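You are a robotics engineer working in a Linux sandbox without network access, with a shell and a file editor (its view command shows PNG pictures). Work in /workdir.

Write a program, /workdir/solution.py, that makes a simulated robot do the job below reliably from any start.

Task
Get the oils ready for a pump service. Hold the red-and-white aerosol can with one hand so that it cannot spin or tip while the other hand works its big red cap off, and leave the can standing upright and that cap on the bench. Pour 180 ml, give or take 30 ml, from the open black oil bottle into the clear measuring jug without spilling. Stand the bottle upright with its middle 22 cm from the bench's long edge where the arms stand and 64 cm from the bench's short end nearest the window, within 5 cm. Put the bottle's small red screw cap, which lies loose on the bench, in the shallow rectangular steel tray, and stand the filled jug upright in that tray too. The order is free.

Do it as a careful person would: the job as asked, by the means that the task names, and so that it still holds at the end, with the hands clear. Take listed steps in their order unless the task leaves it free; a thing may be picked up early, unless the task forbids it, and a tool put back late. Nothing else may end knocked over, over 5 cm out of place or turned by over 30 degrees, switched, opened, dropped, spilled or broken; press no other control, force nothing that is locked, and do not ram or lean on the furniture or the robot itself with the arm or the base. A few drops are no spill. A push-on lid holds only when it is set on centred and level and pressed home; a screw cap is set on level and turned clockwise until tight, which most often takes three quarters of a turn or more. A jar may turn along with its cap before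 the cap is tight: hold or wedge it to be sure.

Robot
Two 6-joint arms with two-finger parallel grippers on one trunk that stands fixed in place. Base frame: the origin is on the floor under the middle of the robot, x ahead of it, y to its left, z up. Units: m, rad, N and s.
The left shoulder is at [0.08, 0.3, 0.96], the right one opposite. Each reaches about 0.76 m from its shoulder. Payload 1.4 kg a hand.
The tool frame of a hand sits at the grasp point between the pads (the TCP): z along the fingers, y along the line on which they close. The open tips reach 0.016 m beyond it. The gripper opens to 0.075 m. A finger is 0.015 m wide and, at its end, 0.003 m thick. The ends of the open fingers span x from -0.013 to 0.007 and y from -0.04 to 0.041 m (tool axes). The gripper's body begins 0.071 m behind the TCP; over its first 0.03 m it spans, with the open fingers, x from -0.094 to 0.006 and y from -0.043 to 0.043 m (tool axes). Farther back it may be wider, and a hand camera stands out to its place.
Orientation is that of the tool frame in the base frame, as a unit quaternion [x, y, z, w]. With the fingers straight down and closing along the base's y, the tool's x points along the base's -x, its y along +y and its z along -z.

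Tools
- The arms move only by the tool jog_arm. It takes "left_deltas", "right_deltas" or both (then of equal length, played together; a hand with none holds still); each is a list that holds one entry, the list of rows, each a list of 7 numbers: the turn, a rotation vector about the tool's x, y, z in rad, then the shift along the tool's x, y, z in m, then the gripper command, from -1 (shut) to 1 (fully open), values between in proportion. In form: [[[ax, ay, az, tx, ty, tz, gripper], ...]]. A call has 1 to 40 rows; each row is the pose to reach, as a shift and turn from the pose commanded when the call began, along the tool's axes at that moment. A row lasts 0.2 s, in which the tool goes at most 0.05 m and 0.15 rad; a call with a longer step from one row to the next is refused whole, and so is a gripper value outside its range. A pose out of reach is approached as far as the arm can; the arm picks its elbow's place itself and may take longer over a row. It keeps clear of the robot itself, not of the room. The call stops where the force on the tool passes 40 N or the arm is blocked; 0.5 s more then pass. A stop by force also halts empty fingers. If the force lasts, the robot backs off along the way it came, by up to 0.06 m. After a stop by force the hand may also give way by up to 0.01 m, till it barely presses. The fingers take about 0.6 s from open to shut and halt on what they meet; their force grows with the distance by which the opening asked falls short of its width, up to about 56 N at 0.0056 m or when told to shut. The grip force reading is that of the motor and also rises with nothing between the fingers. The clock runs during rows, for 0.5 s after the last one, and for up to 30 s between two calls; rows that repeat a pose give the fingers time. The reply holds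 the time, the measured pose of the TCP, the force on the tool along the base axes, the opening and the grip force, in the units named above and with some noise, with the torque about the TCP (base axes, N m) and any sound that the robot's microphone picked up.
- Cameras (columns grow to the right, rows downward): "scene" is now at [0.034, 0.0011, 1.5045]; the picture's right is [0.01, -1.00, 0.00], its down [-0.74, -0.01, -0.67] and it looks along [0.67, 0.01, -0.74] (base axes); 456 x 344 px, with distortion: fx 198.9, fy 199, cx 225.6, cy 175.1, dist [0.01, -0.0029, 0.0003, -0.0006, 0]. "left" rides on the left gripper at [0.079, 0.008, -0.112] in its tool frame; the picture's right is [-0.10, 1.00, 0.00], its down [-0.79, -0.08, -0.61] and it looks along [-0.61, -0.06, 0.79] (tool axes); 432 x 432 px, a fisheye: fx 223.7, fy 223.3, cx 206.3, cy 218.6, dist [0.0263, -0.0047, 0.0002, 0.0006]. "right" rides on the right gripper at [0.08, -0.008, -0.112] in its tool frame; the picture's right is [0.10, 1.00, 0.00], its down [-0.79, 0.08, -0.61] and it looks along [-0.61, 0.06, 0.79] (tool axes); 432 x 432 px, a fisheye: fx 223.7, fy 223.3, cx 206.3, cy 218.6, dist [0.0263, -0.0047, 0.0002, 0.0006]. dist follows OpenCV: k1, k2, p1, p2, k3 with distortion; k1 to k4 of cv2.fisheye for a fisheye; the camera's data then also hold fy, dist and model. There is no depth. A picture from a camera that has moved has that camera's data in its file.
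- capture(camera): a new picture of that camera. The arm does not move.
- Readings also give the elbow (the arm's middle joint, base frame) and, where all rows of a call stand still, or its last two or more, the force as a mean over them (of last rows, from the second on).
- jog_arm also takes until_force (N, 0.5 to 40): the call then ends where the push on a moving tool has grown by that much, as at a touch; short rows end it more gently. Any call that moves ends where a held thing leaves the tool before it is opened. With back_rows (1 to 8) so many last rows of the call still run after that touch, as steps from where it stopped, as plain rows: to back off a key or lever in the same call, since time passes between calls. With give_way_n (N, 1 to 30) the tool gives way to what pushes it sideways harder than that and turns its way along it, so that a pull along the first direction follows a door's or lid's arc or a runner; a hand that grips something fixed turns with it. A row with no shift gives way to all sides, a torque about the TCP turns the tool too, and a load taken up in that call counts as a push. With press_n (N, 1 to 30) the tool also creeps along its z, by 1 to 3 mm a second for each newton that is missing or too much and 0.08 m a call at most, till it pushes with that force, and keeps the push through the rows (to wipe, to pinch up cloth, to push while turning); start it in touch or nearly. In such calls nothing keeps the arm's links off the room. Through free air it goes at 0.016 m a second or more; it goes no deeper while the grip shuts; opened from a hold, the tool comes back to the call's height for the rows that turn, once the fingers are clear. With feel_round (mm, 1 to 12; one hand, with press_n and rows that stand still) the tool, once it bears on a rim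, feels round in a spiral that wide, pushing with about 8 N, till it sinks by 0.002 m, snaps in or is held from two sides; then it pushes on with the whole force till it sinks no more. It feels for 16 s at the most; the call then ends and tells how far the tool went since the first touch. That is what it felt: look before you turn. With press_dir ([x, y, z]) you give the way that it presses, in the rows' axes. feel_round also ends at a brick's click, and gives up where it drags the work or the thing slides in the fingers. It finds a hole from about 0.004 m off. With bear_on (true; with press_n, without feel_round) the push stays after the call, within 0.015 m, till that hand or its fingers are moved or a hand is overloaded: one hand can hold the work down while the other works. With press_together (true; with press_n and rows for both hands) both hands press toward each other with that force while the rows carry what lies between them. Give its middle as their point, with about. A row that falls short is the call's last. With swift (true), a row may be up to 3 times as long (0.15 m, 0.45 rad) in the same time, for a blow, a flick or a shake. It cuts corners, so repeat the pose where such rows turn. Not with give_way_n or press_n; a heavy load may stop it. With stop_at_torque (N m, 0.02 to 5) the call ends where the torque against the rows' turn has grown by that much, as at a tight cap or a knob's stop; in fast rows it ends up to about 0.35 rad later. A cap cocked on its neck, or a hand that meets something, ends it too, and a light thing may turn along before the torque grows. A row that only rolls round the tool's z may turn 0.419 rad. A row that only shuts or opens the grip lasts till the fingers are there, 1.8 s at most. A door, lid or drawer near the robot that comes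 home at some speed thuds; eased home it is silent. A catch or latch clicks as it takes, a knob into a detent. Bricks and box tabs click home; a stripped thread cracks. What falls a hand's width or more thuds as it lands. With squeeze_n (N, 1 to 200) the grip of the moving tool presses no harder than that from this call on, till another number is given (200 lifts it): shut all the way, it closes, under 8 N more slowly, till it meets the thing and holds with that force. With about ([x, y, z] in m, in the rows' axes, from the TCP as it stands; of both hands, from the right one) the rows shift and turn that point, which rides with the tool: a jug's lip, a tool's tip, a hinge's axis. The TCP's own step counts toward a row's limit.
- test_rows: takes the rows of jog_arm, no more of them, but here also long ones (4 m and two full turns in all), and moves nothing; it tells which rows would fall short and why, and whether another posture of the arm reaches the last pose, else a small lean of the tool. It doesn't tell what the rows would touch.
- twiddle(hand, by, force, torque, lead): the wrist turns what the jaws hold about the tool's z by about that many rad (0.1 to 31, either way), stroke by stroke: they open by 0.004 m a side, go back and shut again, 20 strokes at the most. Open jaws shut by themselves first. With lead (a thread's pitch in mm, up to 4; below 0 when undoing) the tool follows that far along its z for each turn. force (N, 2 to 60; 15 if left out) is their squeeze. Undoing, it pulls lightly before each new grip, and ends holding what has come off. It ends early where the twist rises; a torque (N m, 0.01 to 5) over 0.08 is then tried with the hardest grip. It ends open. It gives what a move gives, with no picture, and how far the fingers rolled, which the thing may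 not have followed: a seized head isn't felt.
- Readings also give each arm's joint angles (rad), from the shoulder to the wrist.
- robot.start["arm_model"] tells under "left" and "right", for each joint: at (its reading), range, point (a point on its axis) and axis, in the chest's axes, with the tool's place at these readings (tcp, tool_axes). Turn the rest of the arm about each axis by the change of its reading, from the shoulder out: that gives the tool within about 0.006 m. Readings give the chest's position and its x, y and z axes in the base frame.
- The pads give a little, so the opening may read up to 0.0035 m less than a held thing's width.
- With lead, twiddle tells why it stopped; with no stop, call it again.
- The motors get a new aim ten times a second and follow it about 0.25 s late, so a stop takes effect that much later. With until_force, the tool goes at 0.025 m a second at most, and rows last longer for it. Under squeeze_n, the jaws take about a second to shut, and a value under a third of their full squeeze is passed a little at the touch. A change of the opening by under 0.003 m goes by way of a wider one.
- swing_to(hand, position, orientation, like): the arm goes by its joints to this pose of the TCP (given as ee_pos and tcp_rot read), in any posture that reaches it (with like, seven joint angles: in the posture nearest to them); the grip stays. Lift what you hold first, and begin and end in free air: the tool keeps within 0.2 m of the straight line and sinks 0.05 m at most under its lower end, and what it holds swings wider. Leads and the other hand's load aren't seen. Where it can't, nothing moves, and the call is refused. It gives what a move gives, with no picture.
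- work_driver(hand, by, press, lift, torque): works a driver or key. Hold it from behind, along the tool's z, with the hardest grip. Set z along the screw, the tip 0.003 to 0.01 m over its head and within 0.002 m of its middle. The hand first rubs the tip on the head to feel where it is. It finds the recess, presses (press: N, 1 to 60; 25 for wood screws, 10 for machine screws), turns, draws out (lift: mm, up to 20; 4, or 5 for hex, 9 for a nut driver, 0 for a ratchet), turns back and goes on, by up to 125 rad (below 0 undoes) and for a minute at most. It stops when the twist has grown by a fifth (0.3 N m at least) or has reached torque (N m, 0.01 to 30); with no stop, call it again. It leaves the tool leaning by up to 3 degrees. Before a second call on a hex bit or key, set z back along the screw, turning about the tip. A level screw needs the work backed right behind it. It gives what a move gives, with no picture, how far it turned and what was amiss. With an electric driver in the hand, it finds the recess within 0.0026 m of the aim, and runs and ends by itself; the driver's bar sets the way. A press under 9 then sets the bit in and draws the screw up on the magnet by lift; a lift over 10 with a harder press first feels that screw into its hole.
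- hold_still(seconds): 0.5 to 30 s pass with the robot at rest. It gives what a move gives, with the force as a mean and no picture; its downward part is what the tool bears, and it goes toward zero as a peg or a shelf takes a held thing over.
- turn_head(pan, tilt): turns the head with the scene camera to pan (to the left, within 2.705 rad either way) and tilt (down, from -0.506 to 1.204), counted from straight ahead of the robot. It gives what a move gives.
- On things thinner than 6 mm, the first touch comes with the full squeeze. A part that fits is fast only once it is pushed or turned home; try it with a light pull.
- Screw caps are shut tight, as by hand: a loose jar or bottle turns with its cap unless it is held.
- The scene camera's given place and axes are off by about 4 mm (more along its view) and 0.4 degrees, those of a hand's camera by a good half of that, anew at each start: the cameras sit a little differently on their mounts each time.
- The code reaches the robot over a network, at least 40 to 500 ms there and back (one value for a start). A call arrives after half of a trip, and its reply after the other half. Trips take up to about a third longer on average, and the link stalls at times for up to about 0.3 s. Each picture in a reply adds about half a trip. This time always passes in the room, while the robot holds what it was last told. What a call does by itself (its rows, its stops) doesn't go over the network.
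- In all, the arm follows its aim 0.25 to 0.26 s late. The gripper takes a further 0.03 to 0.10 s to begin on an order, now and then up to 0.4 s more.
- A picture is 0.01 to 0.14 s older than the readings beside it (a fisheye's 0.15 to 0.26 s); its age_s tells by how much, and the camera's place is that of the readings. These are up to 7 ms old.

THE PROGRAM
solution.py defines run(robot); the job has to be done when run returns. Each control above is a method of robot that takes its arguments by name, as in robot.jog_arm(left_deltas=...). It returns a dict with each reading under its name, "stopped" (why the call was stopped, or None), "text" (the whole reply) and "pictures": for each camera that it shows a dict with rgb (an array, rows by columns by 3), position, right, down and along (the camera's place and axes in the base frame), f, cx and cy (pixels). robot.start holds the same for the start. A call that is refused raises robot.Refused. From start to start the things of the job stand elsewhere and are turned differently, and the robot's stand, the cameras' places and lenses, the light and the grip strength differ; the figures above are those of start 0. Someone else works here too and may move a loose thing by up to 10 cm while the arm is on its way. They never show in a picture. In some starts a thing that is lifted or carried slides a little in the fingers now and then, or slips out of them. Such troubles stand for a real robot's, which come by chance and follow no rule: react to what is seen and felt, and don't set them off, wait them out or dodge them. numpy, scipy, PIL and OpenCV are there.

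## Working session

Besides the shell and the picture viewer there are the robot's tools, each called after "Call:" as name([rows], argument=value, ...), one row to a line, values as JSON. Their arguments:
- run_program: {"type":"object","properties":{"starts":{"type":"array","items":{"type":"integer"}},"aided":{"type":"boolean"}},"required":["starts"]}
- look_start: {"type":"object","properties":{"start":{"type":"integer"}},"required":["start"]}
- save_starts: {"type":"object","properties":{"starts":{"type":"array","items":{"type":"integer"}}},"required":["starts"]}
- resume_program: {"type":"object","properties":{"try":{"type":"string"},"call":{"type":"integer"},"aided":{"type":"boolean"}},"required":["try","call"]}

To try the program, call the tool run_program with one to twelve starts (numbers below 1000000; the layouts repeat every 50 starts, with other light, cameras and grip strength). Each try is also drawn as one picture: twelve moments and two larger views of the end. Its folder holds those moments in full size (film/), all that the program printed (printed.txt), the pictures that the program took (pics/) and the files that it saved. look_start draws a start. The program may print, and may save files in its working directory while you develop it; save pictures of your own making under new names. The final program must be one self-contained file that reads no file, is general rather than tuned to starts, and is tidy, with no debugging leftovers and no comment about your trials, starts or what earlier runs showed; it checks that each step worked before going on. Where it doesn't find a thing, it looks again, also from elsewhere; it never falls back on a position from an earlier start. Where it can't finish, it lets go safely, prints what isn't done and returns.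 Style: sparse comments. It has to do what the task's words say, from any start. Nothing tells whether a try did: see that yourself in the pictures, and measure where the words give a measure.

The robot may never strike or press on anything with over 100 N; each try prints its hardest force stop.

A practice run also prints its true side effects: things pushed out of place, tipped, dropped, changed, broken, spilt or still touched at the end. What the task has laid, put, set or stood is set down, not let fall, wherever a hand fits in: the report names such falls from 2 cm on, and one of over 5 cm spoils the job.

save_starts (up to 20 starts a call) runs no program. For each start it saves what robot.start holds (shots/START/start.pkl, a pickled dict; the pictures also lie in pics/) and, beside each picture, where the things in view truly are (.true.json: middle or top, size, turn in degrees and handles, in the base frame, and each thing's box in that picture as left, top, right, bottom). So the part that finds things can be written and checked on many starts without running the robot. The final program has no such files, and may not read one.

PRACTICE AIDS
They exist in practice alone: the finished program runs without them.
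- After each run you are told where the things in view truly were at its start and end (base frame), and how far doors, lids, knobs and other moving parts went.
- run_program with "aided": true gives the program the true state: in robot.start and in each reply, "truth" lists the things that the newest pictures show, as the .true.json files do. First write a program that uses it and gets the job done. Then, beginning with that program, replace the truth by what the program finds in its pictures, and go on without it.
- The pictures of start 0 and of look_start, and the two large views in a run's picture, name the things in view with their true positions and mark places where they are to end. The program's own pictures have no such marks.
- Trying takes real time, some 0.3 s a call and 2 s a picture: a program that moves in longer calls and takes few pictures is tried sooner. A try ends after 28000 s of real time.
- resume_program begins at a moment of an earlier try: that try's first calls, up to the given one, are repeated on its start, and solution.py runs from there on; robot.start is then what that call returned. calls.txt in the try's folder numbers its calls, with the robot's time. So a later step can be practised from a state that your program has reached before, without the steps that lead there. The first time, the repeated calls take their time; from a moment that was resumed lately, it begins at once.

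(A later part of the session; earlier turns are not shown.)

```bash
cd /workdir; cat dev/src/j_hand.py dev/src/h_arm.py
```

```text
# ---------------------------------------------------------------- picking up and setting down

WEIGHT = {'can': 3.4, 'open can': 3.3, 'bottle': 4.6, 'jug': 1.45, 'small cap': 0., 'big cap': 0.}
ML_WEIGHT = 0.0086
CARRY = 0.02


def spots_round(centre, radii):
    steps = np.vstack([[0, 0, 0]] + [r * heading(AZIMUTHS[::4]) for r in radii])
    return np.r_[centre[:2], BENCH_Z] + steps, np.linalg.norm(steps, axis=1)


def frames_at(spots, merit, yaws):
    return pose(spots[:, None], turn(2, yaws)).reshape(-1, 4, 4), np.repeat(merit, len(yaws))


def approaches(tools, ways):
    return np.stack([moved(tools, -back * ways) for back in (1, 0.5, 0)] + [moved(tools, 0.04 * UP)], 1)


class Handler(Lookout):
    @property
    def poured(self):
        return millilitres(self.things['jug'].oil) if 'jug' in self.things else 0.

    def weight(self, thing):
        return WEIGHT[thing.kind] + ML_WEIGHT * self.poured * {'bottle': -1, 'jug': 1}.get(thing.kind, 0)

    def choose_grip(self, thing, grips, sides, need, usable=None, like=None):
        """The best arm and grip with enough clearance; usable tells how well one serves what follows."""
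        paths, hand = approaches(thing.frame @ grips.poses, grips.ways @ thing.frame[:3, :3].T), hand_balls(grips.opening)
        scores = np.array([self.space(self.arms[side], thing).rate(side, paths, hand) + grips.merit - 0.01 * i for i, side in enumerate(sides)])
        if like is not None:
            scores -= 0.004 * np.linalg.norm(grips.poses[:, :3, 2] - grips.poses[like, :3, 2], axis=1)
        best = need, None
        for i, k in np.array(np.unravel_index(np.argsort(-scores, None), scores.shape)).T:
            if scores[i, k] <= best[0]:
                break
            score = min(scores[i, k], usable(self.arms[sides[i]], k)) if usable else scores[i, k]
            if score > best[0]:
                best = score, (self.arms[sides[i]], k)
        note('grip', thing.kind, best[0], best[1] and (best[1][0].side, best[1][1]))  #D
        return best[1]

    def pick(self, thing, grips, sides, need, usable=None):
        for glance in GLANCES:
            self.clear_doubts()
            if not thing.sure:
                break
            choice = self.choose_grip(thing, grips, sides, need, usable)
            if choice is None:
                raise Cramped(f'no room to take the {thing.kind}')
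            arm, k = choice
            self.park(self.other(arm))
            arm.opening = arm.clearance = grips.opening
            self.overlook(arm, thing.middle, thing.yaw + bearing(grips.poses[k, :3, 2]) + glance)
            choice = self.review(arm, thing) and self.choose_grip(thing, grips, [arm.side], need - 0.003, usable, k)
            if choice and self.reach(arm, thing, grips, choice[1]) and self.lift(arm, thing, grips, choice[1]):
                return arm
        raise Trouble(f'the {thing.kind} is not where it was seen')

    def reach(self, arm, thing, grips, k):
        """Brings the open fingers round a thing; gives up as soon as something is found to have moved."""
        def stage(back):
            return moved(thing.frame @ grips.poses[k], -back * thing.frame[:3, :3] @ grips.ways[k])

        self.travel(arm, stage(1))
        start = arm.aim
        for back in (0.45, 0):
            if not arm.settle():
                raise Trouble(f'the hand did not get to the {thing.kind}')
            arm.wait(1)
            if not self.confirm(arm, thing):
                arm.slide(start, 0.012)
                return False
            if back:
                arm.slide(stage(1))
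            arm.way = grips.ways[k] @ grips.poses[k, :3, :3]
            arm.slide(stage(back))
        if not arm.settle(0.003, 1):
            thing.sure = False
            raise Trouble(f'the hand met something at the {thing.kind}')
        return True

    def lift(self, arm, thing, grips, k):
        """Shuts the fingers and lifts a little. What slides in them is put down again for a better grip."""
        arm.jaws(0.)
        note('closed', thing.kind, arm.width)  #D
        if abs(arm.width - grips.width) > grips.tolerance:
            thing.sure = False
            raise Trouble(f'the fingers missed the {thing.kind}')
        nominal = np.linalg.inv(grips.poses[k])
        arm.held, arm.lost, arm.slid = thing, False, 0.
        arm.hold = moved(nominal, (np.linalg.inv(arm.pose) @ thing.frame - nominal)[:3, 3] * [1, 0, 1])
        arm.aim = thing.frame @ np.linalg.inv(arm.hold)
        self.heave(arm)
        seen = self.reseat(arm, [arm], 0.003)
        if arm.slid > 0.01 or (thing.kind == 'can' and not seen):
            self.set_down(arm, thing.frame)
        return arm.held is thing

    def heave(self, arm):
        arm.slide(moved(arm.aim, 0.01 * UP), 0.002, load=self.weight(arm.held))
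        arm.slide(moved(arm.aim, (CARRY - 0.01) * UP), 0.005)
        arm.settle(0.004, 2)

    def let_go(self, arm):
        arm.held, arm.load = None, 0.
        arm.jaws(arm.clearance)
        way, arm.way = arm.way, None
        arm.aim = moved(arm.aim, np.clip((arm.pose - arm.aim)[2, 3], 0, 0.02) * UP)
        arm.slide(moved(arm.aim, -arm.aim[:3, :3] @ way), 0.012)
        arm.anchor()
        arm.trim = np.zeros(6)

    def place_scores(self, arm, thing, frames, hold, way, opening):
        tools, space = frames @ np.linalg.inv(hold), self.space(arm, thing)
        score = space.rate(arm.side, approaches(tools, tools[:, :3, :3] @ way), hand_balls(opening))
        some = score > -0.02
        score[some] = np.minimum(score[some], 0.16 * score[some].clip(0) + space.gap(apply(frames[some], skin(thing.kind)), 0))
        return score

    def usable(self, thing, grips, options, bonus):
        """A rating of grips by the best place that each lets the thing be set down in."""
        def rate(arm, k):
            T, (frames, merit) = grips.poses[k], options()
            return (self.place_scores(arm, thing, frames, np.linalg.inv(T), grips.ways[k] @ T[:3, :3], grips.opening) + merit).max() + bonus
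        return rate

    def hover(self, arm, goal):
        """Goes to a pose above the place, and tells whether the bench and the held thing are as expected."""
        foot = arm.hold[:3, 3]
        self.travel(arm, goal)
        arm.settle(0.002)
        self.reseat(arm, [arm], 0.004)
        return self.review(arm) and np.linalg.norm(arm.hold[:3, 3] - foot) < 0.012

    def bring(self, arm, options):
        """Carries the held thing to just above the best of the frames that options gives with their merits, and gives that frame."""
        thing = arm.held
        if self.weight(thing) and not arm.load:
            self.heave(arm)
        for _ in range(4):
            frames, merit = options()
            if not len(frames):
                raise Cramped(f'no room to set the {thing.kind} down')
            frame = frames[merit.argmax()]
            note('place', thing.kind, merit.max(), frame[:3, 3])  #D
            tool = frame @ np.linalg.inv(arm.hold)
            high = moved(tool, min(arm.aim[2, 3] - tool[2, 3], 0.17) * UP)
            stops = [high] * int(high[2, 3] > tool[2, 3] + 0.1 and self.space(arm).rate(arm.side, high[None, None], arm.hand())[0] > 0.01)
            rim = (TRAY_H - TRAY_FLOOR) * self.in_tray(replace(thing, at=frame[:3, 3]))
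            if all(self.hover(arm, stop) for stop in stops + [moved(tool, (CARRY + rim) * UP)]):
                return frame
            self.clear_doubts()
        raise Trouble(f'the place for the {thing.kind} could not be made sure of')

    def place(self, arm, options):
        def roomy():
            frames, merit = options()
            score = self.place_scores(arm, arm.held, frames, arm.hold, arm.way, arm.clearance)
            return frames[score >= -0.01], (score + merit)[score >= -0.01]

        frame, tray = self.bring(arm, roomy), self.things['tray']
        into_tray = self.in_tray(replace(arm.held, at=frame[:3, 3]))
        if into_tray:
            find = Sight(self.snap(arm)).refine(tray, 0.006, 0.004)
            note('   tray from above', told(find), find.thing.at - tray.at)  #D
            frame = moved(frame, (find.quality > 1.2 * LEAST['tray']) * np.clip(find.thing.at - tray.at, -0.008, 0.008) * [1, 1, 0])
            arm.slide(moved(frame @ np.linalg.inv(arm.hold), 0.035 * UP))
            arm.settle(0.002, 2)
        self.set_down(arm, frame, 0.011 if into_tray else np.inf)

    def lower(self, arm, frame, most=np.inf):
        """Lowers the held thing onto a frame until it stands, which may be no more than a given height too high."""
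        thing, tool = arm.held, frame @ np.linalg.inv(arm.hold)
        arm.slide(moved(tool, 0.012 * UP))
        arm.settle(0.002, 2 * (most == np.inf))
        arm.slide(moved(tool, -0.003 * UP), 0.004)
        arm.wait(3, load=0.)
        self.snap(arm)  #D
        # With its load no longer allowed for, the hand sinks below its aim unless the thing stands.
        while (arm.aim - arm.pose)[2, 3] > 0.004 and (tool - arm.aim)[2, 3] < arm.slid + 0.02:
            note('DEEPER')  #D
            arm.slide(moved(arm.aim, -0.008 * UP), 0.004)
        if not -0.008 < (arm.pose - arm.aim)[2, 3] < most:
            arm.slide(moved(tool, 0.045 * UP), 0.004, load=self.weight(thing))
            raise Trouble(f'the {thing.kind} did not come to stand')

    def set_down(self, arm, frame, most=np.inf):
        thing = arm.held
        self.lower(arm, frame, most)
        thing.at, thing.yaw, thing.sure = frame[:3, 3].copy(), bearing(frame[:3, 0]), True
        if thing.kind == 'jug':
            self.lean_votes(0.5)
        self.let_go(arm)
        self.snap(arm)  #D

    def free_places(self, thing, arm):
        """Bare spots on the bench within an arm's reach, out of the way of all that is still to be done."""
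        others = self.standing(thing) + [self.things['can']]
        ys = [other.at[1] for other in others]
        spots = grid(self.edge + np.arange(0.06, 0.3, 0.03), np.arange(min(ys) - 0.1, max(ys) + 0.05, 0.03), [BENCH_Z])
        space = Space(others + self.clutter, self.other(arm).balls())
        room = np.minimum(space.gap(spots[:, None], CAN_R), np.linalg.norm(spots - self.goal, axis=1) - 0.13)
        bench, _ = self.bench_map()
        contrast = cv2.dilate(np.abs(blur(bench, 1) - blur(bench, 12)), cv2.getStructuringElement(cv2.MORPH_ELLIPSE, (41, 41)))
        room -= 0.3 * np.maximum(sample(contrast, ((spots - PLANE[0, 0]) / RES)[:, [1, 0]]) - 0.25, 0)
        room -= np.array([self.in_tray(replace(thing, at=spot)) for spot in spots])
        room -= 2 * np.maximum(np.linalg.norm((spots - BASE[arm.side])[:, :2], axis=1) - 0.55, 0)
        room -= 0.7 * np.maximum(spots[:, 1] - 0.1, 0) * (thing.kind != 'big cap')
        best = np.argsort(-room)[:32]
        return frames_at(spots[best], 0.4 * (np.minimum(room[best], 0.1) - 0.1), AZIMUTHS[::2])

    def recover(self):
        """Takes note of what has slipped out of a hand, and takes the empty hands away."""
        for arm in self.arms.values():
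            if arm.held is not None and not arm.gripping:
                thing, frame = arm.held, arm.pose @ arm.hold
                thing.at, thing.yaw, thing.sure = np.r_[frame[:2, 3], BENCH_Z], bearing(frame[:3, 0]), False
                if thing.kind == 'jug':
                    self.lean_votes(0.1)
                arm.held, arm.load = None, 0.
                arm.resync()
        for arm in self.arms.values():
            if arm.held is None and arm.way is not None:
                self.let_go(arm)
        for arm in self.arms.values():
            if arm.held is None:
                self.park(arm)
            arm.anchor()

# ---------------------------------------------------------------- arm control

class Arm:
    """Drives one soft arm to true poses, allowing for its joint offsets, friction and load."""
    STICK = np.array([0.003, 0.01, 0.006, 0.006, 0.005, 0.004])
    DROOP = 0.13

    def __init__(self, job, side):
        self.job, self.side = job, side
        self.opening, self.clearance, self.load = OPEN, OPEN, 0.
        self.held, self.hold, self.lost, self.slid, self.way = None, np.eye(4), False, 0., None
        self.resync()

    def resync(self):
        """Takes the hand to hang from its command by its load alone."""
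        q, self.aim = ik(self.side, self.read), self.pose
        self.command = fk(self.side, q - self.load * sag(self.side, q, self.centre(self.aim)))
        self.trim, self.drag = np.zeros(6), np.zeros(6)

    @property
    def read(self):
        return pose(self.job.now[self.side + '_ee_pos'], Rotation.from_quat(self.job.now[self.side + '_tcp_rot']).as_matrix())

    @property
    def q(self):
        raw, mirror = self.job.now[self.side + '_joint angles'], -1 if self.side == 'left' else 1
        return np.array([mirror * raw[0], raw[1], raw[3], raw[4], mirror * (raw[5] - np.pi / 2), mirror * raw[6]])

    @property
    def pose(self):
        return self.job.calibration.correct(self.side, self.q, self.read)

    @property
    def width(self):
        return self.job.now[self.side + '_grip_width']

    @property
    def gripping(self):
        return self.held is not None and not self.lost and self.width > 0.0012

    def centre(self, tools):
        return apply(tools @ self.hold, 0.07 * UP[None])[..., 0, :]

    def hand(self):
        return hand_balls(self.opening) if self.held is None else laden(self.held.kind, self.hold, self.width)

    def balls(self):
        return arm_balls(self.side, ik(self.side, self.pose), self.hand())

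    def heed(self, reply, commands):
        self.job.now, self.command, stop = reply, commands[-1], reply['stopped']
        note_move(self, commands)  #D
        'out of reach' in reply['text'] and note('SHORT', reply['text'][reply['text'].index('out of reach'):][:150], ik(self.side, self.pose))  #D
        if not stop and 'out of reach' in reply['text'] and np.linalg.norm(offset(self.pose, self.aim)[:3]) > 0.015:
            OUT_OF_REACH[self.side].append(ik(self.side, self.pose))
            stop = 'its aim is out of reach'
        if stop:
            self.resync()
            other = self.job.other(self)
            self.lost |= 'left the tool' in stop and (other.held is None or other.gripping)
            raise Trouble(f'the {self.side} arm was stopped: {stop}')

    def jog(self, commands):
        commands = np.concatenate([line(a, b, 0.048, 0.145) for a, b in zip([self.command, *commands], commands)])
        for part in np.array_split(commands, 1 + (len(commands) - 1) // 40):
            local = np.linalg.inv(self.command) @ part
            rows = np.c_[rotvec(local[:, :3, :3]), local[:, :3, 3], np.full(len(part), 2 * self.opening / OPEN - 1)]
            self.heed(self.job.robot.jog_arm(**{self.side + '_deltas': [rows.tolist()]}), part)

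    def swing(self, command):
        try:
            reply = self.job.robot.swing_to(hand=self.side, position=command[:3, 3].tolist(), like=list(self.job.now[self.side + '_joint angles']),
                                            orientation=Rotation.from_matrix(command[:3, :3]).as_quat().tolist())
        except self.job.robot.Refused:
            note('SWING REFUSED', traceback.format_exc()[-200:])  #D
            return self.jog([command])
        self.heed(reply, command[None])

    def anchor(self):
        """Sets the command anew, since rows count from one that the robot itself may have shifted."""
        self.swing(self.command)

    def play(self, path, load=None):
        """Follows true poses, one a row, while the load that is allowed for goes over to the given one."""
        side, q = self.side, ik(self.side, path)
        loads = np.linspace(self.load, self.load if load is None else load, len(path) + 1)[1:]
        readings = q - self.job.calibration.offsets(side)
        motors = readings - loads[:, None] * sag(side, q, self.centre(path)) + self.trim
        for motor, step in zip(motors, np.diff(q, axis=0, prepend=ik(side, self.aim)[None])):
            self.drag = np.clip(self.drag + step, -np.maximum(self.STICK, -self.drag), np.maximum(self.STICK, self.drag))
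            motor += self.drag
        commands = fk(side, np.clip(motors, LOW, HIGH))
        self.aim, self.load = path[-1], loads[-1]
        # jog_arm takes a loaded hand that droops far from its command for blocked.
        if self.load and np.linalg.norm(offset(fk(side, readings[-1]), commands[-1])[3:]) > self.DROOP:
            for command in commands[::-2][::-1]:
                self.swing(command)
        else:
            self.jog(commands)

    def follow(self, legs):
        """Eases along each leg in turn."""
        path, last = [], self.aim
        for leg in legs:
            first, final = line(last, leg[0], 0.012, 0.04), line(leg[-2] if len(leg) > 1 else last, leg[-1], 0.008, 0.03)
            path += [final] if len(leg) == 1 else [first, leg[1:-1], final]
            last = leg[-1]
        self.play(np.concatenate(path))

    def slide(self, goal, step=0.008, load=None):
        self.play(line(self.aim, goal, step, 0.04), load)

    def wait(self, rows=2, load=None):
        self.play(np.array([self.aim] * rows), load)

    def settle(self, tolerance=0.0015, tries=3):
        """Trims away what the hand is off its aim, and tells whether it got there."""
        for _ in range(tries):
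            error = offset(self.pose, self.aim)
            if np.linalg.norm(error[:3]) < tolerance and np.linalg.norm(error[3:]) < 10 * tolerance:
                break
            self.trim = np.clip(self.trim + ik(self.side, self.aim) - ik(self.side, self.pose), -0.06, 0.06)
            self.wait()
        return np.linalg.norm(offset(self.pose, self.aim)[:3]) < 0.01

    def jaws(self, opening):
        if opening != self.opening:
            self.opening = opening
            self.wait(4)
```

```bash
cd /workdir; cat dev/src/f_see.py dev/src/g_gauge.py dev/src/z_debug.py
```

```text
# ---------------------------------------------------------------- recognising things by their outlines

def logs(view):
    return np.moveaxis(np.log(view.rgb + 8), -1, 0)


def redness(view):
    r, g, b = logs(view)
    return np.clip((r - g - 0.6 * np.abs(g - b) - 0.15) / 0.6, 0, 1)


def darkness(view):
    return np.clip((5.2 - np.log(view.rgb.max(-1) + 8)) / 1.3, 0, 1)


def brightness(view):
    return np.log(view.rgb.mean(-1) + 8)


def against_clutter(view, image, floor, share):
    """The fine detail of an image, and a scale that grows where there is much of it."""
    detail = image - masked_blur(image, view.free, 4)
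    return detail, np.sqrt(floor ** 2 + share * blur(detail ** 2, 5))


def sheen(view):
    return np.divide(*against_clutter(view, brightness(view), 0.04, 4))


def pinkness(view):
    r, g, b = logs(view)
    return np.divide(*against_clutter(view, r - g - 0.5 * (g - b), 0.015, 2))


def greenness(view):
    """The green tint that is left once the picture's colour cast is taken out."""
    r, g, b = logs(view)
    green, terms = g - (r + b) / 2, np.stack([np.ones_like(g), r - b, (r - b) ** 2, g], -1)
    use = lit = (view.free > 0) & (g > 4) & (g < 5.4)
    for _ in range(3):
        tint = np.clip(green - terms @ np.linalg.lstsq(terms[use], green[use], rcond=None)[0], -0.06, 0.06)
        use = lit & (np.abs(tint) < 0.03)
    return tint / against_clutter(view, blur(tint, 1), 0.01, 3)[1]


def oiliness(view):
    r, g, b = logs(view)
    amber = 0.3 * r + 0.7 * g - b
    return np.clip((amber - np.median(amber[view.free > 0]) - 0.04) / 0.25, 0, 1)


@dataclass
class Cue:
    """Short pieces of line on a thing along which a channel of the picture steps (an outline) or stands out (a stripe)."""
    channel: object
    contrast: float
    weight: float
    points: np.ndarray
    steps: np.ndarray
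    breadth: np.ndarray
    faces: np.ndarray = None
    either_way: bool = False


def pieces(starts, edges, step=0.012):
    counts = np.ceil(np.linalg.norm(edges, axis=1) / step).astype(int)
    k = np.repeat(np.arange(len(edges)), counts)
    part = np.concatenate([np.arange(n) + 0.5 for n in counts])
    steps = edges[k] / counts[k, None]
    return k, starts[k] + part[:, None] * steps, steps


def outline(channel, contrast, weight, sections, breadth=1e-6, joined=()):
    """The outline of a solid made of stacked sections: its edges between a face toward the eye and one away.

    Where an end (0 the lower, -1 the upper) is joined to more of the thing, only its near side shows.
    """
    rings = np.array([section(*s) for s in sections])
    along, up = np.roll(rings, -1, 1) - rings, np.diff(rings, axis=0)
    sides = np.cross(along[:-1] + along[1:], up + np.roll(up, -1, 1))
    sides /= np.linalg.norm(sides, axis=-1, keepdims=True)
    faces = np.concatenate([0 * sides[:1] - UP, sides, 0 * sides[:1] + UP])
    outward = (faces[:-1] + faces[1:]) / 2
    for end in joined:
        outward[end], faces[end] = faces[end], 0
    starts, edges, outward, one, other = (np.concatenate(parts).reshape(-1, 3) for parts in (
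        (rings, rings[:-1]), (along, up), (outward, sides), (faces[:-1], sides), (faces[1:], np.roll(sides, 1, 1))))
    k, points, steps = pieces(starts, edges)
    return Cue(channel, contrast, weight, points, steps, breadth * outward[k], np.array([one[k], other[k]]))


def stripe(channel, contrast, weight, curves, outward=0., upward=0.):
    curves = np.asarray(curves)
    _, points, steps = pieces(curves[:, :-1].reshape(-1, 3), np.diff(curves, axis=1).reshape(-1, 3))
    return Cue(channel, contrast, weight, points, steps, outward * heading(bearing(points)) + upward * UP)


def loop(*shape):
    ring = section(*shape)
    return [np.vstack([ring, ring[:1]])]


def round_sections(*radii_and_heights):
    return [(0, 0, r, z) for r, z in radii_and_heights]


def cap_cue(weight, foot, joined=()):
    return outline(redness, 1, weight, round_sections((0.0325, foot), (0.0325, foot + 0.042), (0.029, foot + BIG_CAP_H)), joined=joined)


def band_cue(weight):
    return outline(redness, 1, weight, round_sections((CAN_R, 0.004), (CAN_R, 0.016)), joined=(0, -1))


JUG_MARKS = stripe(pinkness, 0.8, 0.7, [(JUG_INNER + JUG_TAPER * z) * heading(np.linspace(-1.65, -1.35, 5)) + z * UP
                                        for z in (0.038, 0.068, 0.096, 0.122)], upward=0.002)
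TRAY_WALL, TRAY_RIM = (loop(TRAY_X - 0.007, TRAY_Y - 0.007, 0.008, z) for z in (0.011, TRAY_H))
FAR_TRAY = [stripe(sheen, -0.8, 0.6, TRAY_WALL, upward=0.009), stripe(sheen, 0.6, 0.15, TRAY_RIM),
            outline(sheen, 0.6, 0.25, [(TRAY_X - 0.012, TRAY_Y - 0.012, 0.008, z) for z in (0.002, 0.003)])]
JUG_HANDLE = stripe(greenness, 0.7, 0.3, [[(0.093, 0, 0.04), (0.091, 0, 0.125)]], outward=0.004)
CUES = {
    'can': [cap_cue(0.65, BIG_CAP_FOOT, [0]), band_cue(0.35)],
    'open can': [band_cue(0.6),
                 replace(outline(brightness, 0.3, 0.4, round_sections((CAN_R, 0.02), (CAN_R, 0.128), (0.028, 0.14), (0.016, 0.149))), either_way=True)],
    'big cap': [cap_cue(1, 0)],
    'small cap': [outline(redness, 1, 1, round_sections((0.0196, 0), (0.0196, 0.0195), (0.018, 0.022)))],
    'bottle': [outline(darkness, 0.7, 1, [(0.037, 0.006, 0.019, 0), (0.0393, 0.008, 0.019, 0.006), (0.0393, 0.008, 0.019, 0.1525), (0.027, 0.005, 0.019, 0.167),
                                          (0.0075, 0.002, 0.019, 0.186), (0, 0, 0.0165, 0.198), (0, 0, 0.0165, 0.2115)])],
    'jug': [stripe(sheen, 0.6, 0.35, loop(0, 0, 0.044, 0.003, 40), outward=0.004),
            outline(greenness, 0.7, 0.26, round_sections((0.049, 0), (0.06, JUG_H))),
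            stripe(sheen, 0.5, 0.14, loop(0, 0, 0.058, JUG_H, 48)),
            stripe(brightness, 0.06, 0.15, loop(0, 0, 0.044, 0.003, 40), outward=0.004),
            outline(sheen, -0.5, 0.1, round_sections((0.045, 0.01), (0.055, 0.14)))],
    'tray': [stripe(brightness, -0.25, 0.7, TRAY_WALL, upward=0.009), stripe(brightness, 0.2, 0.3, TRAY_RIM)],
}


def cues_of(thing):
    if thing.oil < 0.004:
        return CUES[thing.kind]
    oil = round_sections((JUG_INNER, JUG_FLOOR), (JUG_INNER + JUG_TAPER * thing.oil, JUG_FLOOR + thing.oil))
    return [outline(oiliness, 0.6, 0.7, oil, 0.001)] + [replace(cue, weight=0.75 * cue.weight) for cue in CUES['jug'][1:3]]


YAWS = {'bottle': AZIMUTHS[:24:4], 'tray': AZIMUTHS[:24:2]}
JUG_TURNS = np.arange(96) * np.pi / 48
PITCH = {'can': 0.01, 'open can': 0.008, 'big cap': 0.01, 'small cap': 0.008, 'bottle': 0.014, 'jug': 0.004, 'tray': 0.008}


@dataclass
class Find:
    thing: Thing
    score: float
    share: float

    @property
    def quality(self):
        return self.score / max(self.share, 0.4)


class Sight:
    """A view with the parts left out that other things may cover."""

    def __init__(self, view, covers=()):
        self.view, self.free, self.maps = view, view.without(covers), {}

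    def cues(self, thing):
        return FAR_TRAY if thing.kind == 'tray' and not self.view.fisheye else cues_of(thing)

    def channel(self, function, sigma):
        if (function, sigma) not in self.maps:
            image = masked_blur(function(self.view).astype(np.float32), self.free, sigma)
            self.maps[function, sigma] = np.where(self.free > 0, image, np.nan)
        return self.maps[function, sigma]

    def evidence(self, cue, frames, spread):
        """For each frame, the share of the cue that is borne out, and the share that is in view."""
        view, local = self.view, (np.linalg.inv(frames) @ self.view.T).astype(np.float32)
        eyes = local[:, :3, 3]
        chosen = np.ones((len(frames), len(cue.points)), bool)
        if cue.faces is not None:
            chosen = np.not_equal(*(eyes @ face.T > (face * cue.points).sum(1) for face in cue.faces))
        i, k = np.nonzero(chosen)
        ray = cue.points.astype(np.float32)[k] - eyes[i]
        across = np.cross(cue.steps.astype(np.float32)[k], ray)
        size, distance = np.sqrt(dot(across, across)) + 1e-12, np.sqrt(dot(ray, ray))
        pixels = max(1., round(2 * spread * view.f[0] / np.linalg.norm(eyes, axis=1).mean()) / 2)
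        lean = dot(across, cue.breadth.astype(np.float32)[k]) / size
        reach = np.abs(lean) + distance * (pixels * (1 if cue.faces is not None else 2) / view.f[0])
        across *= (np.copysign(reach, lean) / size)[:, None]
        ray, across = (np.einsum('nj,nji->ni', v, local[i, :3, :3]) for v in (ray, across))
        image = self.channel(cue.channel, 0.7 * pixels)
        inner, outer = (sample(image, view.lens(ray + sign * across)) for sign in (-1, 1))
        response = inner - outer if cue.faces is not None else sample(image, view.lens(ray)) - (inner + outer) / 2
        response = np.abs(response) if cue.either_way else response
        length, seen = size / distance ** 2, np.isfinite(response)
        total = np.bincount(i, length, len(frames)) + 1e-9
        return np.array([np.bincount(i[seen], share, len(frames)) / total for share in (length[seen] * np.tanh(response[seen] / cue.contrast), length[seen])])

    def match(self, cues, frames, spread):
        """How well things at these frames fit the picture, and how much of them is in view."""
        parts = np.array_split(frames, 1 + len(frames) // 1500)
        return np.hstack([sum(cue.weight * self.evidence(cue, part, spread) for cue in cues) for part in parts])

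    def refine(self, thing, spread=0.004, lift=0.):
        """The best fit near a thing's place. With lift, the error that the camera's place may have, it is drawn to that place."""
        cues, start = self.cues(thing), np.r_[thing.at, thing.yaw]
        pull = 0.004 / np.square(lift * np.array([1.2, 1.2, 1, 7])) if lift else np.zeros(4)

        def merit(x, sharp):
            return self.match(cues, standing(x), sharp)[0] - np.square(x - start) @ pull

        x = climb(merit, start, [spread, spread, lift, 25 * spread * (thing.kind in YAWS)], spread)
        return Find(replace(thing, at=x[:3], yaw=x[3]), *self.match(cues, standing(x[None]), 0.001)[:, 0])

    def search(self, thing, places, count=3):
        """The best fits of a thing among places on the bench, best first."""
        yaws, spread, finds = YAWS.get(thing.kind, [thing.yaw]), 0.6 * PITCH[thing.kind], []
        trials = np.c_[np.repeat(places, len(yaws), 0), np.tile(yaws, len(places))]
        score = self.match(self.cues(thing)[:3 if thing.kind == 'jug' else 1], standing(trials), spread)[0]
        for _ in range(count):
            x = trials[score.argmax()]
            score[np.linalg.norm(trials[:, :3] - x[:3], axis=1) < 0.025] = -1
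            finds.append(self.refine(replace(thing, at=x[:3], yaw=x[3]), spread))
        return sorted(finds, key=lambda find: -find.score)

    def jug_turn(self, at):
        """How well the jug's marks and handle fit each of the turns it may have."""
        frames = pose(at, turn(2, JUG_TURNS))
        marks = [self.match([JUG_MARKS], moved(frames, lift * UP), 0.002)[0] for lift in np.linspace(-0.006, 0.006, 9)]
        score = np.max(marks, 0) + self.match([JUG_HANDLE], frames, 0.002)[0]
        return score - np.median(score)


def climb(merit, start, sigma, spread):
    """Cross-entropy search, which sharpens the pictures as it closes in."""
    rng, x, scatter = np.random.default_rng(0), np.array(start, float), np.diag(np.square(sigma))
    for sharp in np.geomspace(spread, 0.0007, 8).tolist() + [0.0007] * 3:
        trials = rng.multivariate_normal(x, scatter, 100)
        best = trials[np.argsort(-merit(trials, sharp))[:12]]
        scatter, x = 0.25 * scatter + 0.75 * (best - x).T @ (best - x) / 12, best.mean(0)
    return x


def standing(x):
    return pose(x[..., :3], turn(2, x[..., 3]))


def border(view, lines, inward):
    """How much brighter the picture is just inside each line than just outside it."""
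    grey = blur(brightness(view), 0.5)
    inner, outer = (sample(grey, view.project(lines + sign * inward)) for sign in (1, -1))
    seen = view.inside(lines + inward) & view.inside(lines - inward)
    return np.array([np.median(step[ok]) if ok.sum() > 10 else 0. for step, ok in zip(inner - outer, seen)])


def first_border(places, steps, least):
    strong = np.flatnonzero(steps > least)
    if not len(strong):
        raise Trouble("the bench's edges were not found")
    weights = np.maximum(steps - 0.5 * steps[strong[0]:strong[0] + 20].max(), 0) * (np.abs(np.arange(len(steps)) - strong[0]) < 25)
    return places @ weights / weights.sum()


def bench_edge(view):
    """The x of the bench's long edge next to the robot."""
    xs = np.arange(0.6, 0.2, -0.001)
    return first_border(xs, border(view, grid(xs, np.arange(-0.6, 0.3, 0.01), [BENCH_Z]).reshape(len(xs), -1, 3), np.array([0.004, 0, 0])), 0.25)


def bench_end(view, edge):
    """The y of the bench's short end on the right, where the window is."""
    ys = np.arange(-0.55, -1.05, -0.001)
    lines = grid(ys, edge + np.arange(0.02, 0.5, 0.01), [BENCH_Z]).reshape(len(ys), -1, 3)[..., [1, 0, 2]]
    return first_border(ys, border(view, lines, np.array([0, 0.006, 0])), 0.1)


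# ---------------------------------------------------------------- the oil's level

GLARE = np.log(190)


def millilitres(depth):
    low, high = JUG_INNER, JUG_INNER + JUG_TAPER * depth
    return 1e6 * np.pi * depth * (low * low + low * high + high * high) / 3


def oil_band(view, at, most):
    """The heights of the foot and the top of the amber band on the jug's near wall, looked for up to a given depth."""
    step = 0.00025
    heights = np.arange(-0.016, most + 0.016, step)[:, None, None]
    around = heading(bearing(view.eye - at) + np.linspace(-0.75, 0.75, 41))
    wall = view.project(at + (JUG_INNER + JUG_TAPER * heights) * around + (JUG_FLOOR + heights) * UP)
    r, g, b = (sample(np.ascontiguousarray(channel), wall) for channel in logs(view))

    def rise(image):
        slope = np.gradient(cv2.GaussianBlur(image, (1, 0), 0, sigmaY=4), step, axis=0)
        return np.sort(slope, axis=1)[:, 6:-6].mean(1)

    heights, up, down = heights.ravel(), rise(g - b + 1.5 * np.maximum(g, GLARE)), -rise(r - b + 2 * (r - g))
    foot = np.argmax(up * (np.abs(heights - 0.001) < 0.007))
    top = np.argmax(down * (heights > heights[foot] + 0.003) * (heights < heights[foot] + most))
    note('gauge', heights[foot] * 1e3, heights[top] * 1e3, up[foot], down[top])  #D
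    return (heights[foot], heights[top]) if up[foot] > 25 and down[top] > 25 else None


import pickle, traceback, time
LOG, TRUTH, JOB = [], {}, []
HALF = {'can': .081, 'open can': .081, 'big cap': .023, 'small cap': .011, 'bottle': .1115, 'jug': .0725, 'tray': .011}


def show(a):
    if isinstance(a, (tuple, list)): return '(' + ' '.join(map(show, a)) + ')'
    if isinstance(a, np.ndarray): return '[' + ' '.join('%.1f' % (1000 * v) for v in a.ravel()) + ']'
    return '%.4g' % a if isinstance(a, float) else str(a)


def note(*a):
    open('log.txt', 'a').write(' '.join(map(show, a)) + '\n')


def told(find):
    kind = find.thing.kind; t = TRUTH.get(kind.replace('open ', '')); s = '%.2f/%.2f' % (find.quality, find.share)
    if t is None: return s + show(find.thing.at)
    per = {'jug': 2 * np.pi, 'bottle': np.pi, 'tray': np.pi}.get(kind)
    return s + '<%.0f %.0f %.0f%s>' % (*(1e3 * (find.thing.at + HALF[kind] * UP - t[:3])), ' %.0fd' % np.degrees(wrap(find.thing.yaw - t[3], per)) if per else '')


def told2(sight, cues, frames):
    return '%.2f/%.2f' % tuple(sight.match(cues, frames, 0.001)[:, 0])


def note_move(arm, part):
    now, s = arm.job.now, arm.side
    e = offset(arm.pose, arm.aim) * [1, 1, 1, .0573, .0573, .0573]
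    who = [f.name for f in traceback.extract_stack()[-8:-4]]
    LOG.append(dict(kind='move', side=s, commands=ik(s, part), q=ik(s, arm.read), load=arm.load, held=arm.held and arm.held.kind, hold=arm.hold, clock=now['clock'], who=who, opening=arm.opening, force=now[s + '_force'], torque=now[s + '_wrist_torque']))
    note('   ~', s[0] + 'S' * (traceback.extract_stack()[-3].name == 'swing'), who[-2] + '.' + who[-1], now['clock'], arm.pose[:3, 3], 'e', e, 'F', now[s + '_force'], 'w', arm.width, now['stopped'] or '', now.get('heard') or '')
    if now['stopped']: note('STOP', now['stopped'], now['text'][:300])
    if now.get('heard'): note('HEARD', now['heard'])


def note_view(job, camera, reply, view):
    seen = {}; tag = '.'.join(f.name for f in traceback.extract_stack()[-4:-2])
    for t in reply.get('truth', []):
        if t['name'].startswith('front'): TRUTH['edge'], TRUTH['end'] = t['top'][0] - .125, t['top'][1] - .73
        if 'centre' not in t or 'size' not in t: continue
        k = {'motor oil bottle': 'bottle', 'measuring jug': 'jug', 'penetrating oil can': 'can', 'steel parts tray': 'tray'}.get(t['name'])
        if t['name'] == 'lid': k = 'big cap' if t['size'][0] > .05 else 'small cap'
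        if k is None: continue
        yaw = np.radians(t['yaw'])
        seen[k] = TRUTH[k] = np.r_[np.array(t['centre']) - (k == 'jug') * .012 * heading(yaw), yaw, t.get('tilt', 0)]
    LOG.append(dict(kind='view', camera=camera, tag=tag, picture=reply['pictures'][camera], T=view.T, truth=dict(TRUTH), seen=seen, clock=job.now['clock'], now={k: v for k, v in job.now.items() if k not in ('pictures', 'text', 'truth')},
                    x=job.calibration.x.copy(), things={k: (t.kind, t.at.copy(), t.yaw, t.oil) for k, t in job.things.items()},
                    arms={s: dict(q=ik(s, a.pose), held=a.held and a.held.kind, hold=a.hold, width=a.width) for s, a in job.arms.items()}))
    held = [(a.held.kind, seen[k][:3] - apply(a.pose @ a.hold, HALF[k] * UP[None])[0], 'tilt', seen[k][4]) for a in job.arms.values() for k in seen if a.held is not None and a.held is job.things.get(k)]
    note('view', sum(e['kind'] == 'view' for e in LOG) - 1, camera, tag, *held)


plain_run = run


def run(robot):
    try:
        plain_run(robot)
    except Exception:
        note('CRASH', traceback.format_exc()); print('CRASH')
    note('cpu', time.process_time())
    pickle.dump(LOG, open('log.pkl', 'wb'))
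```

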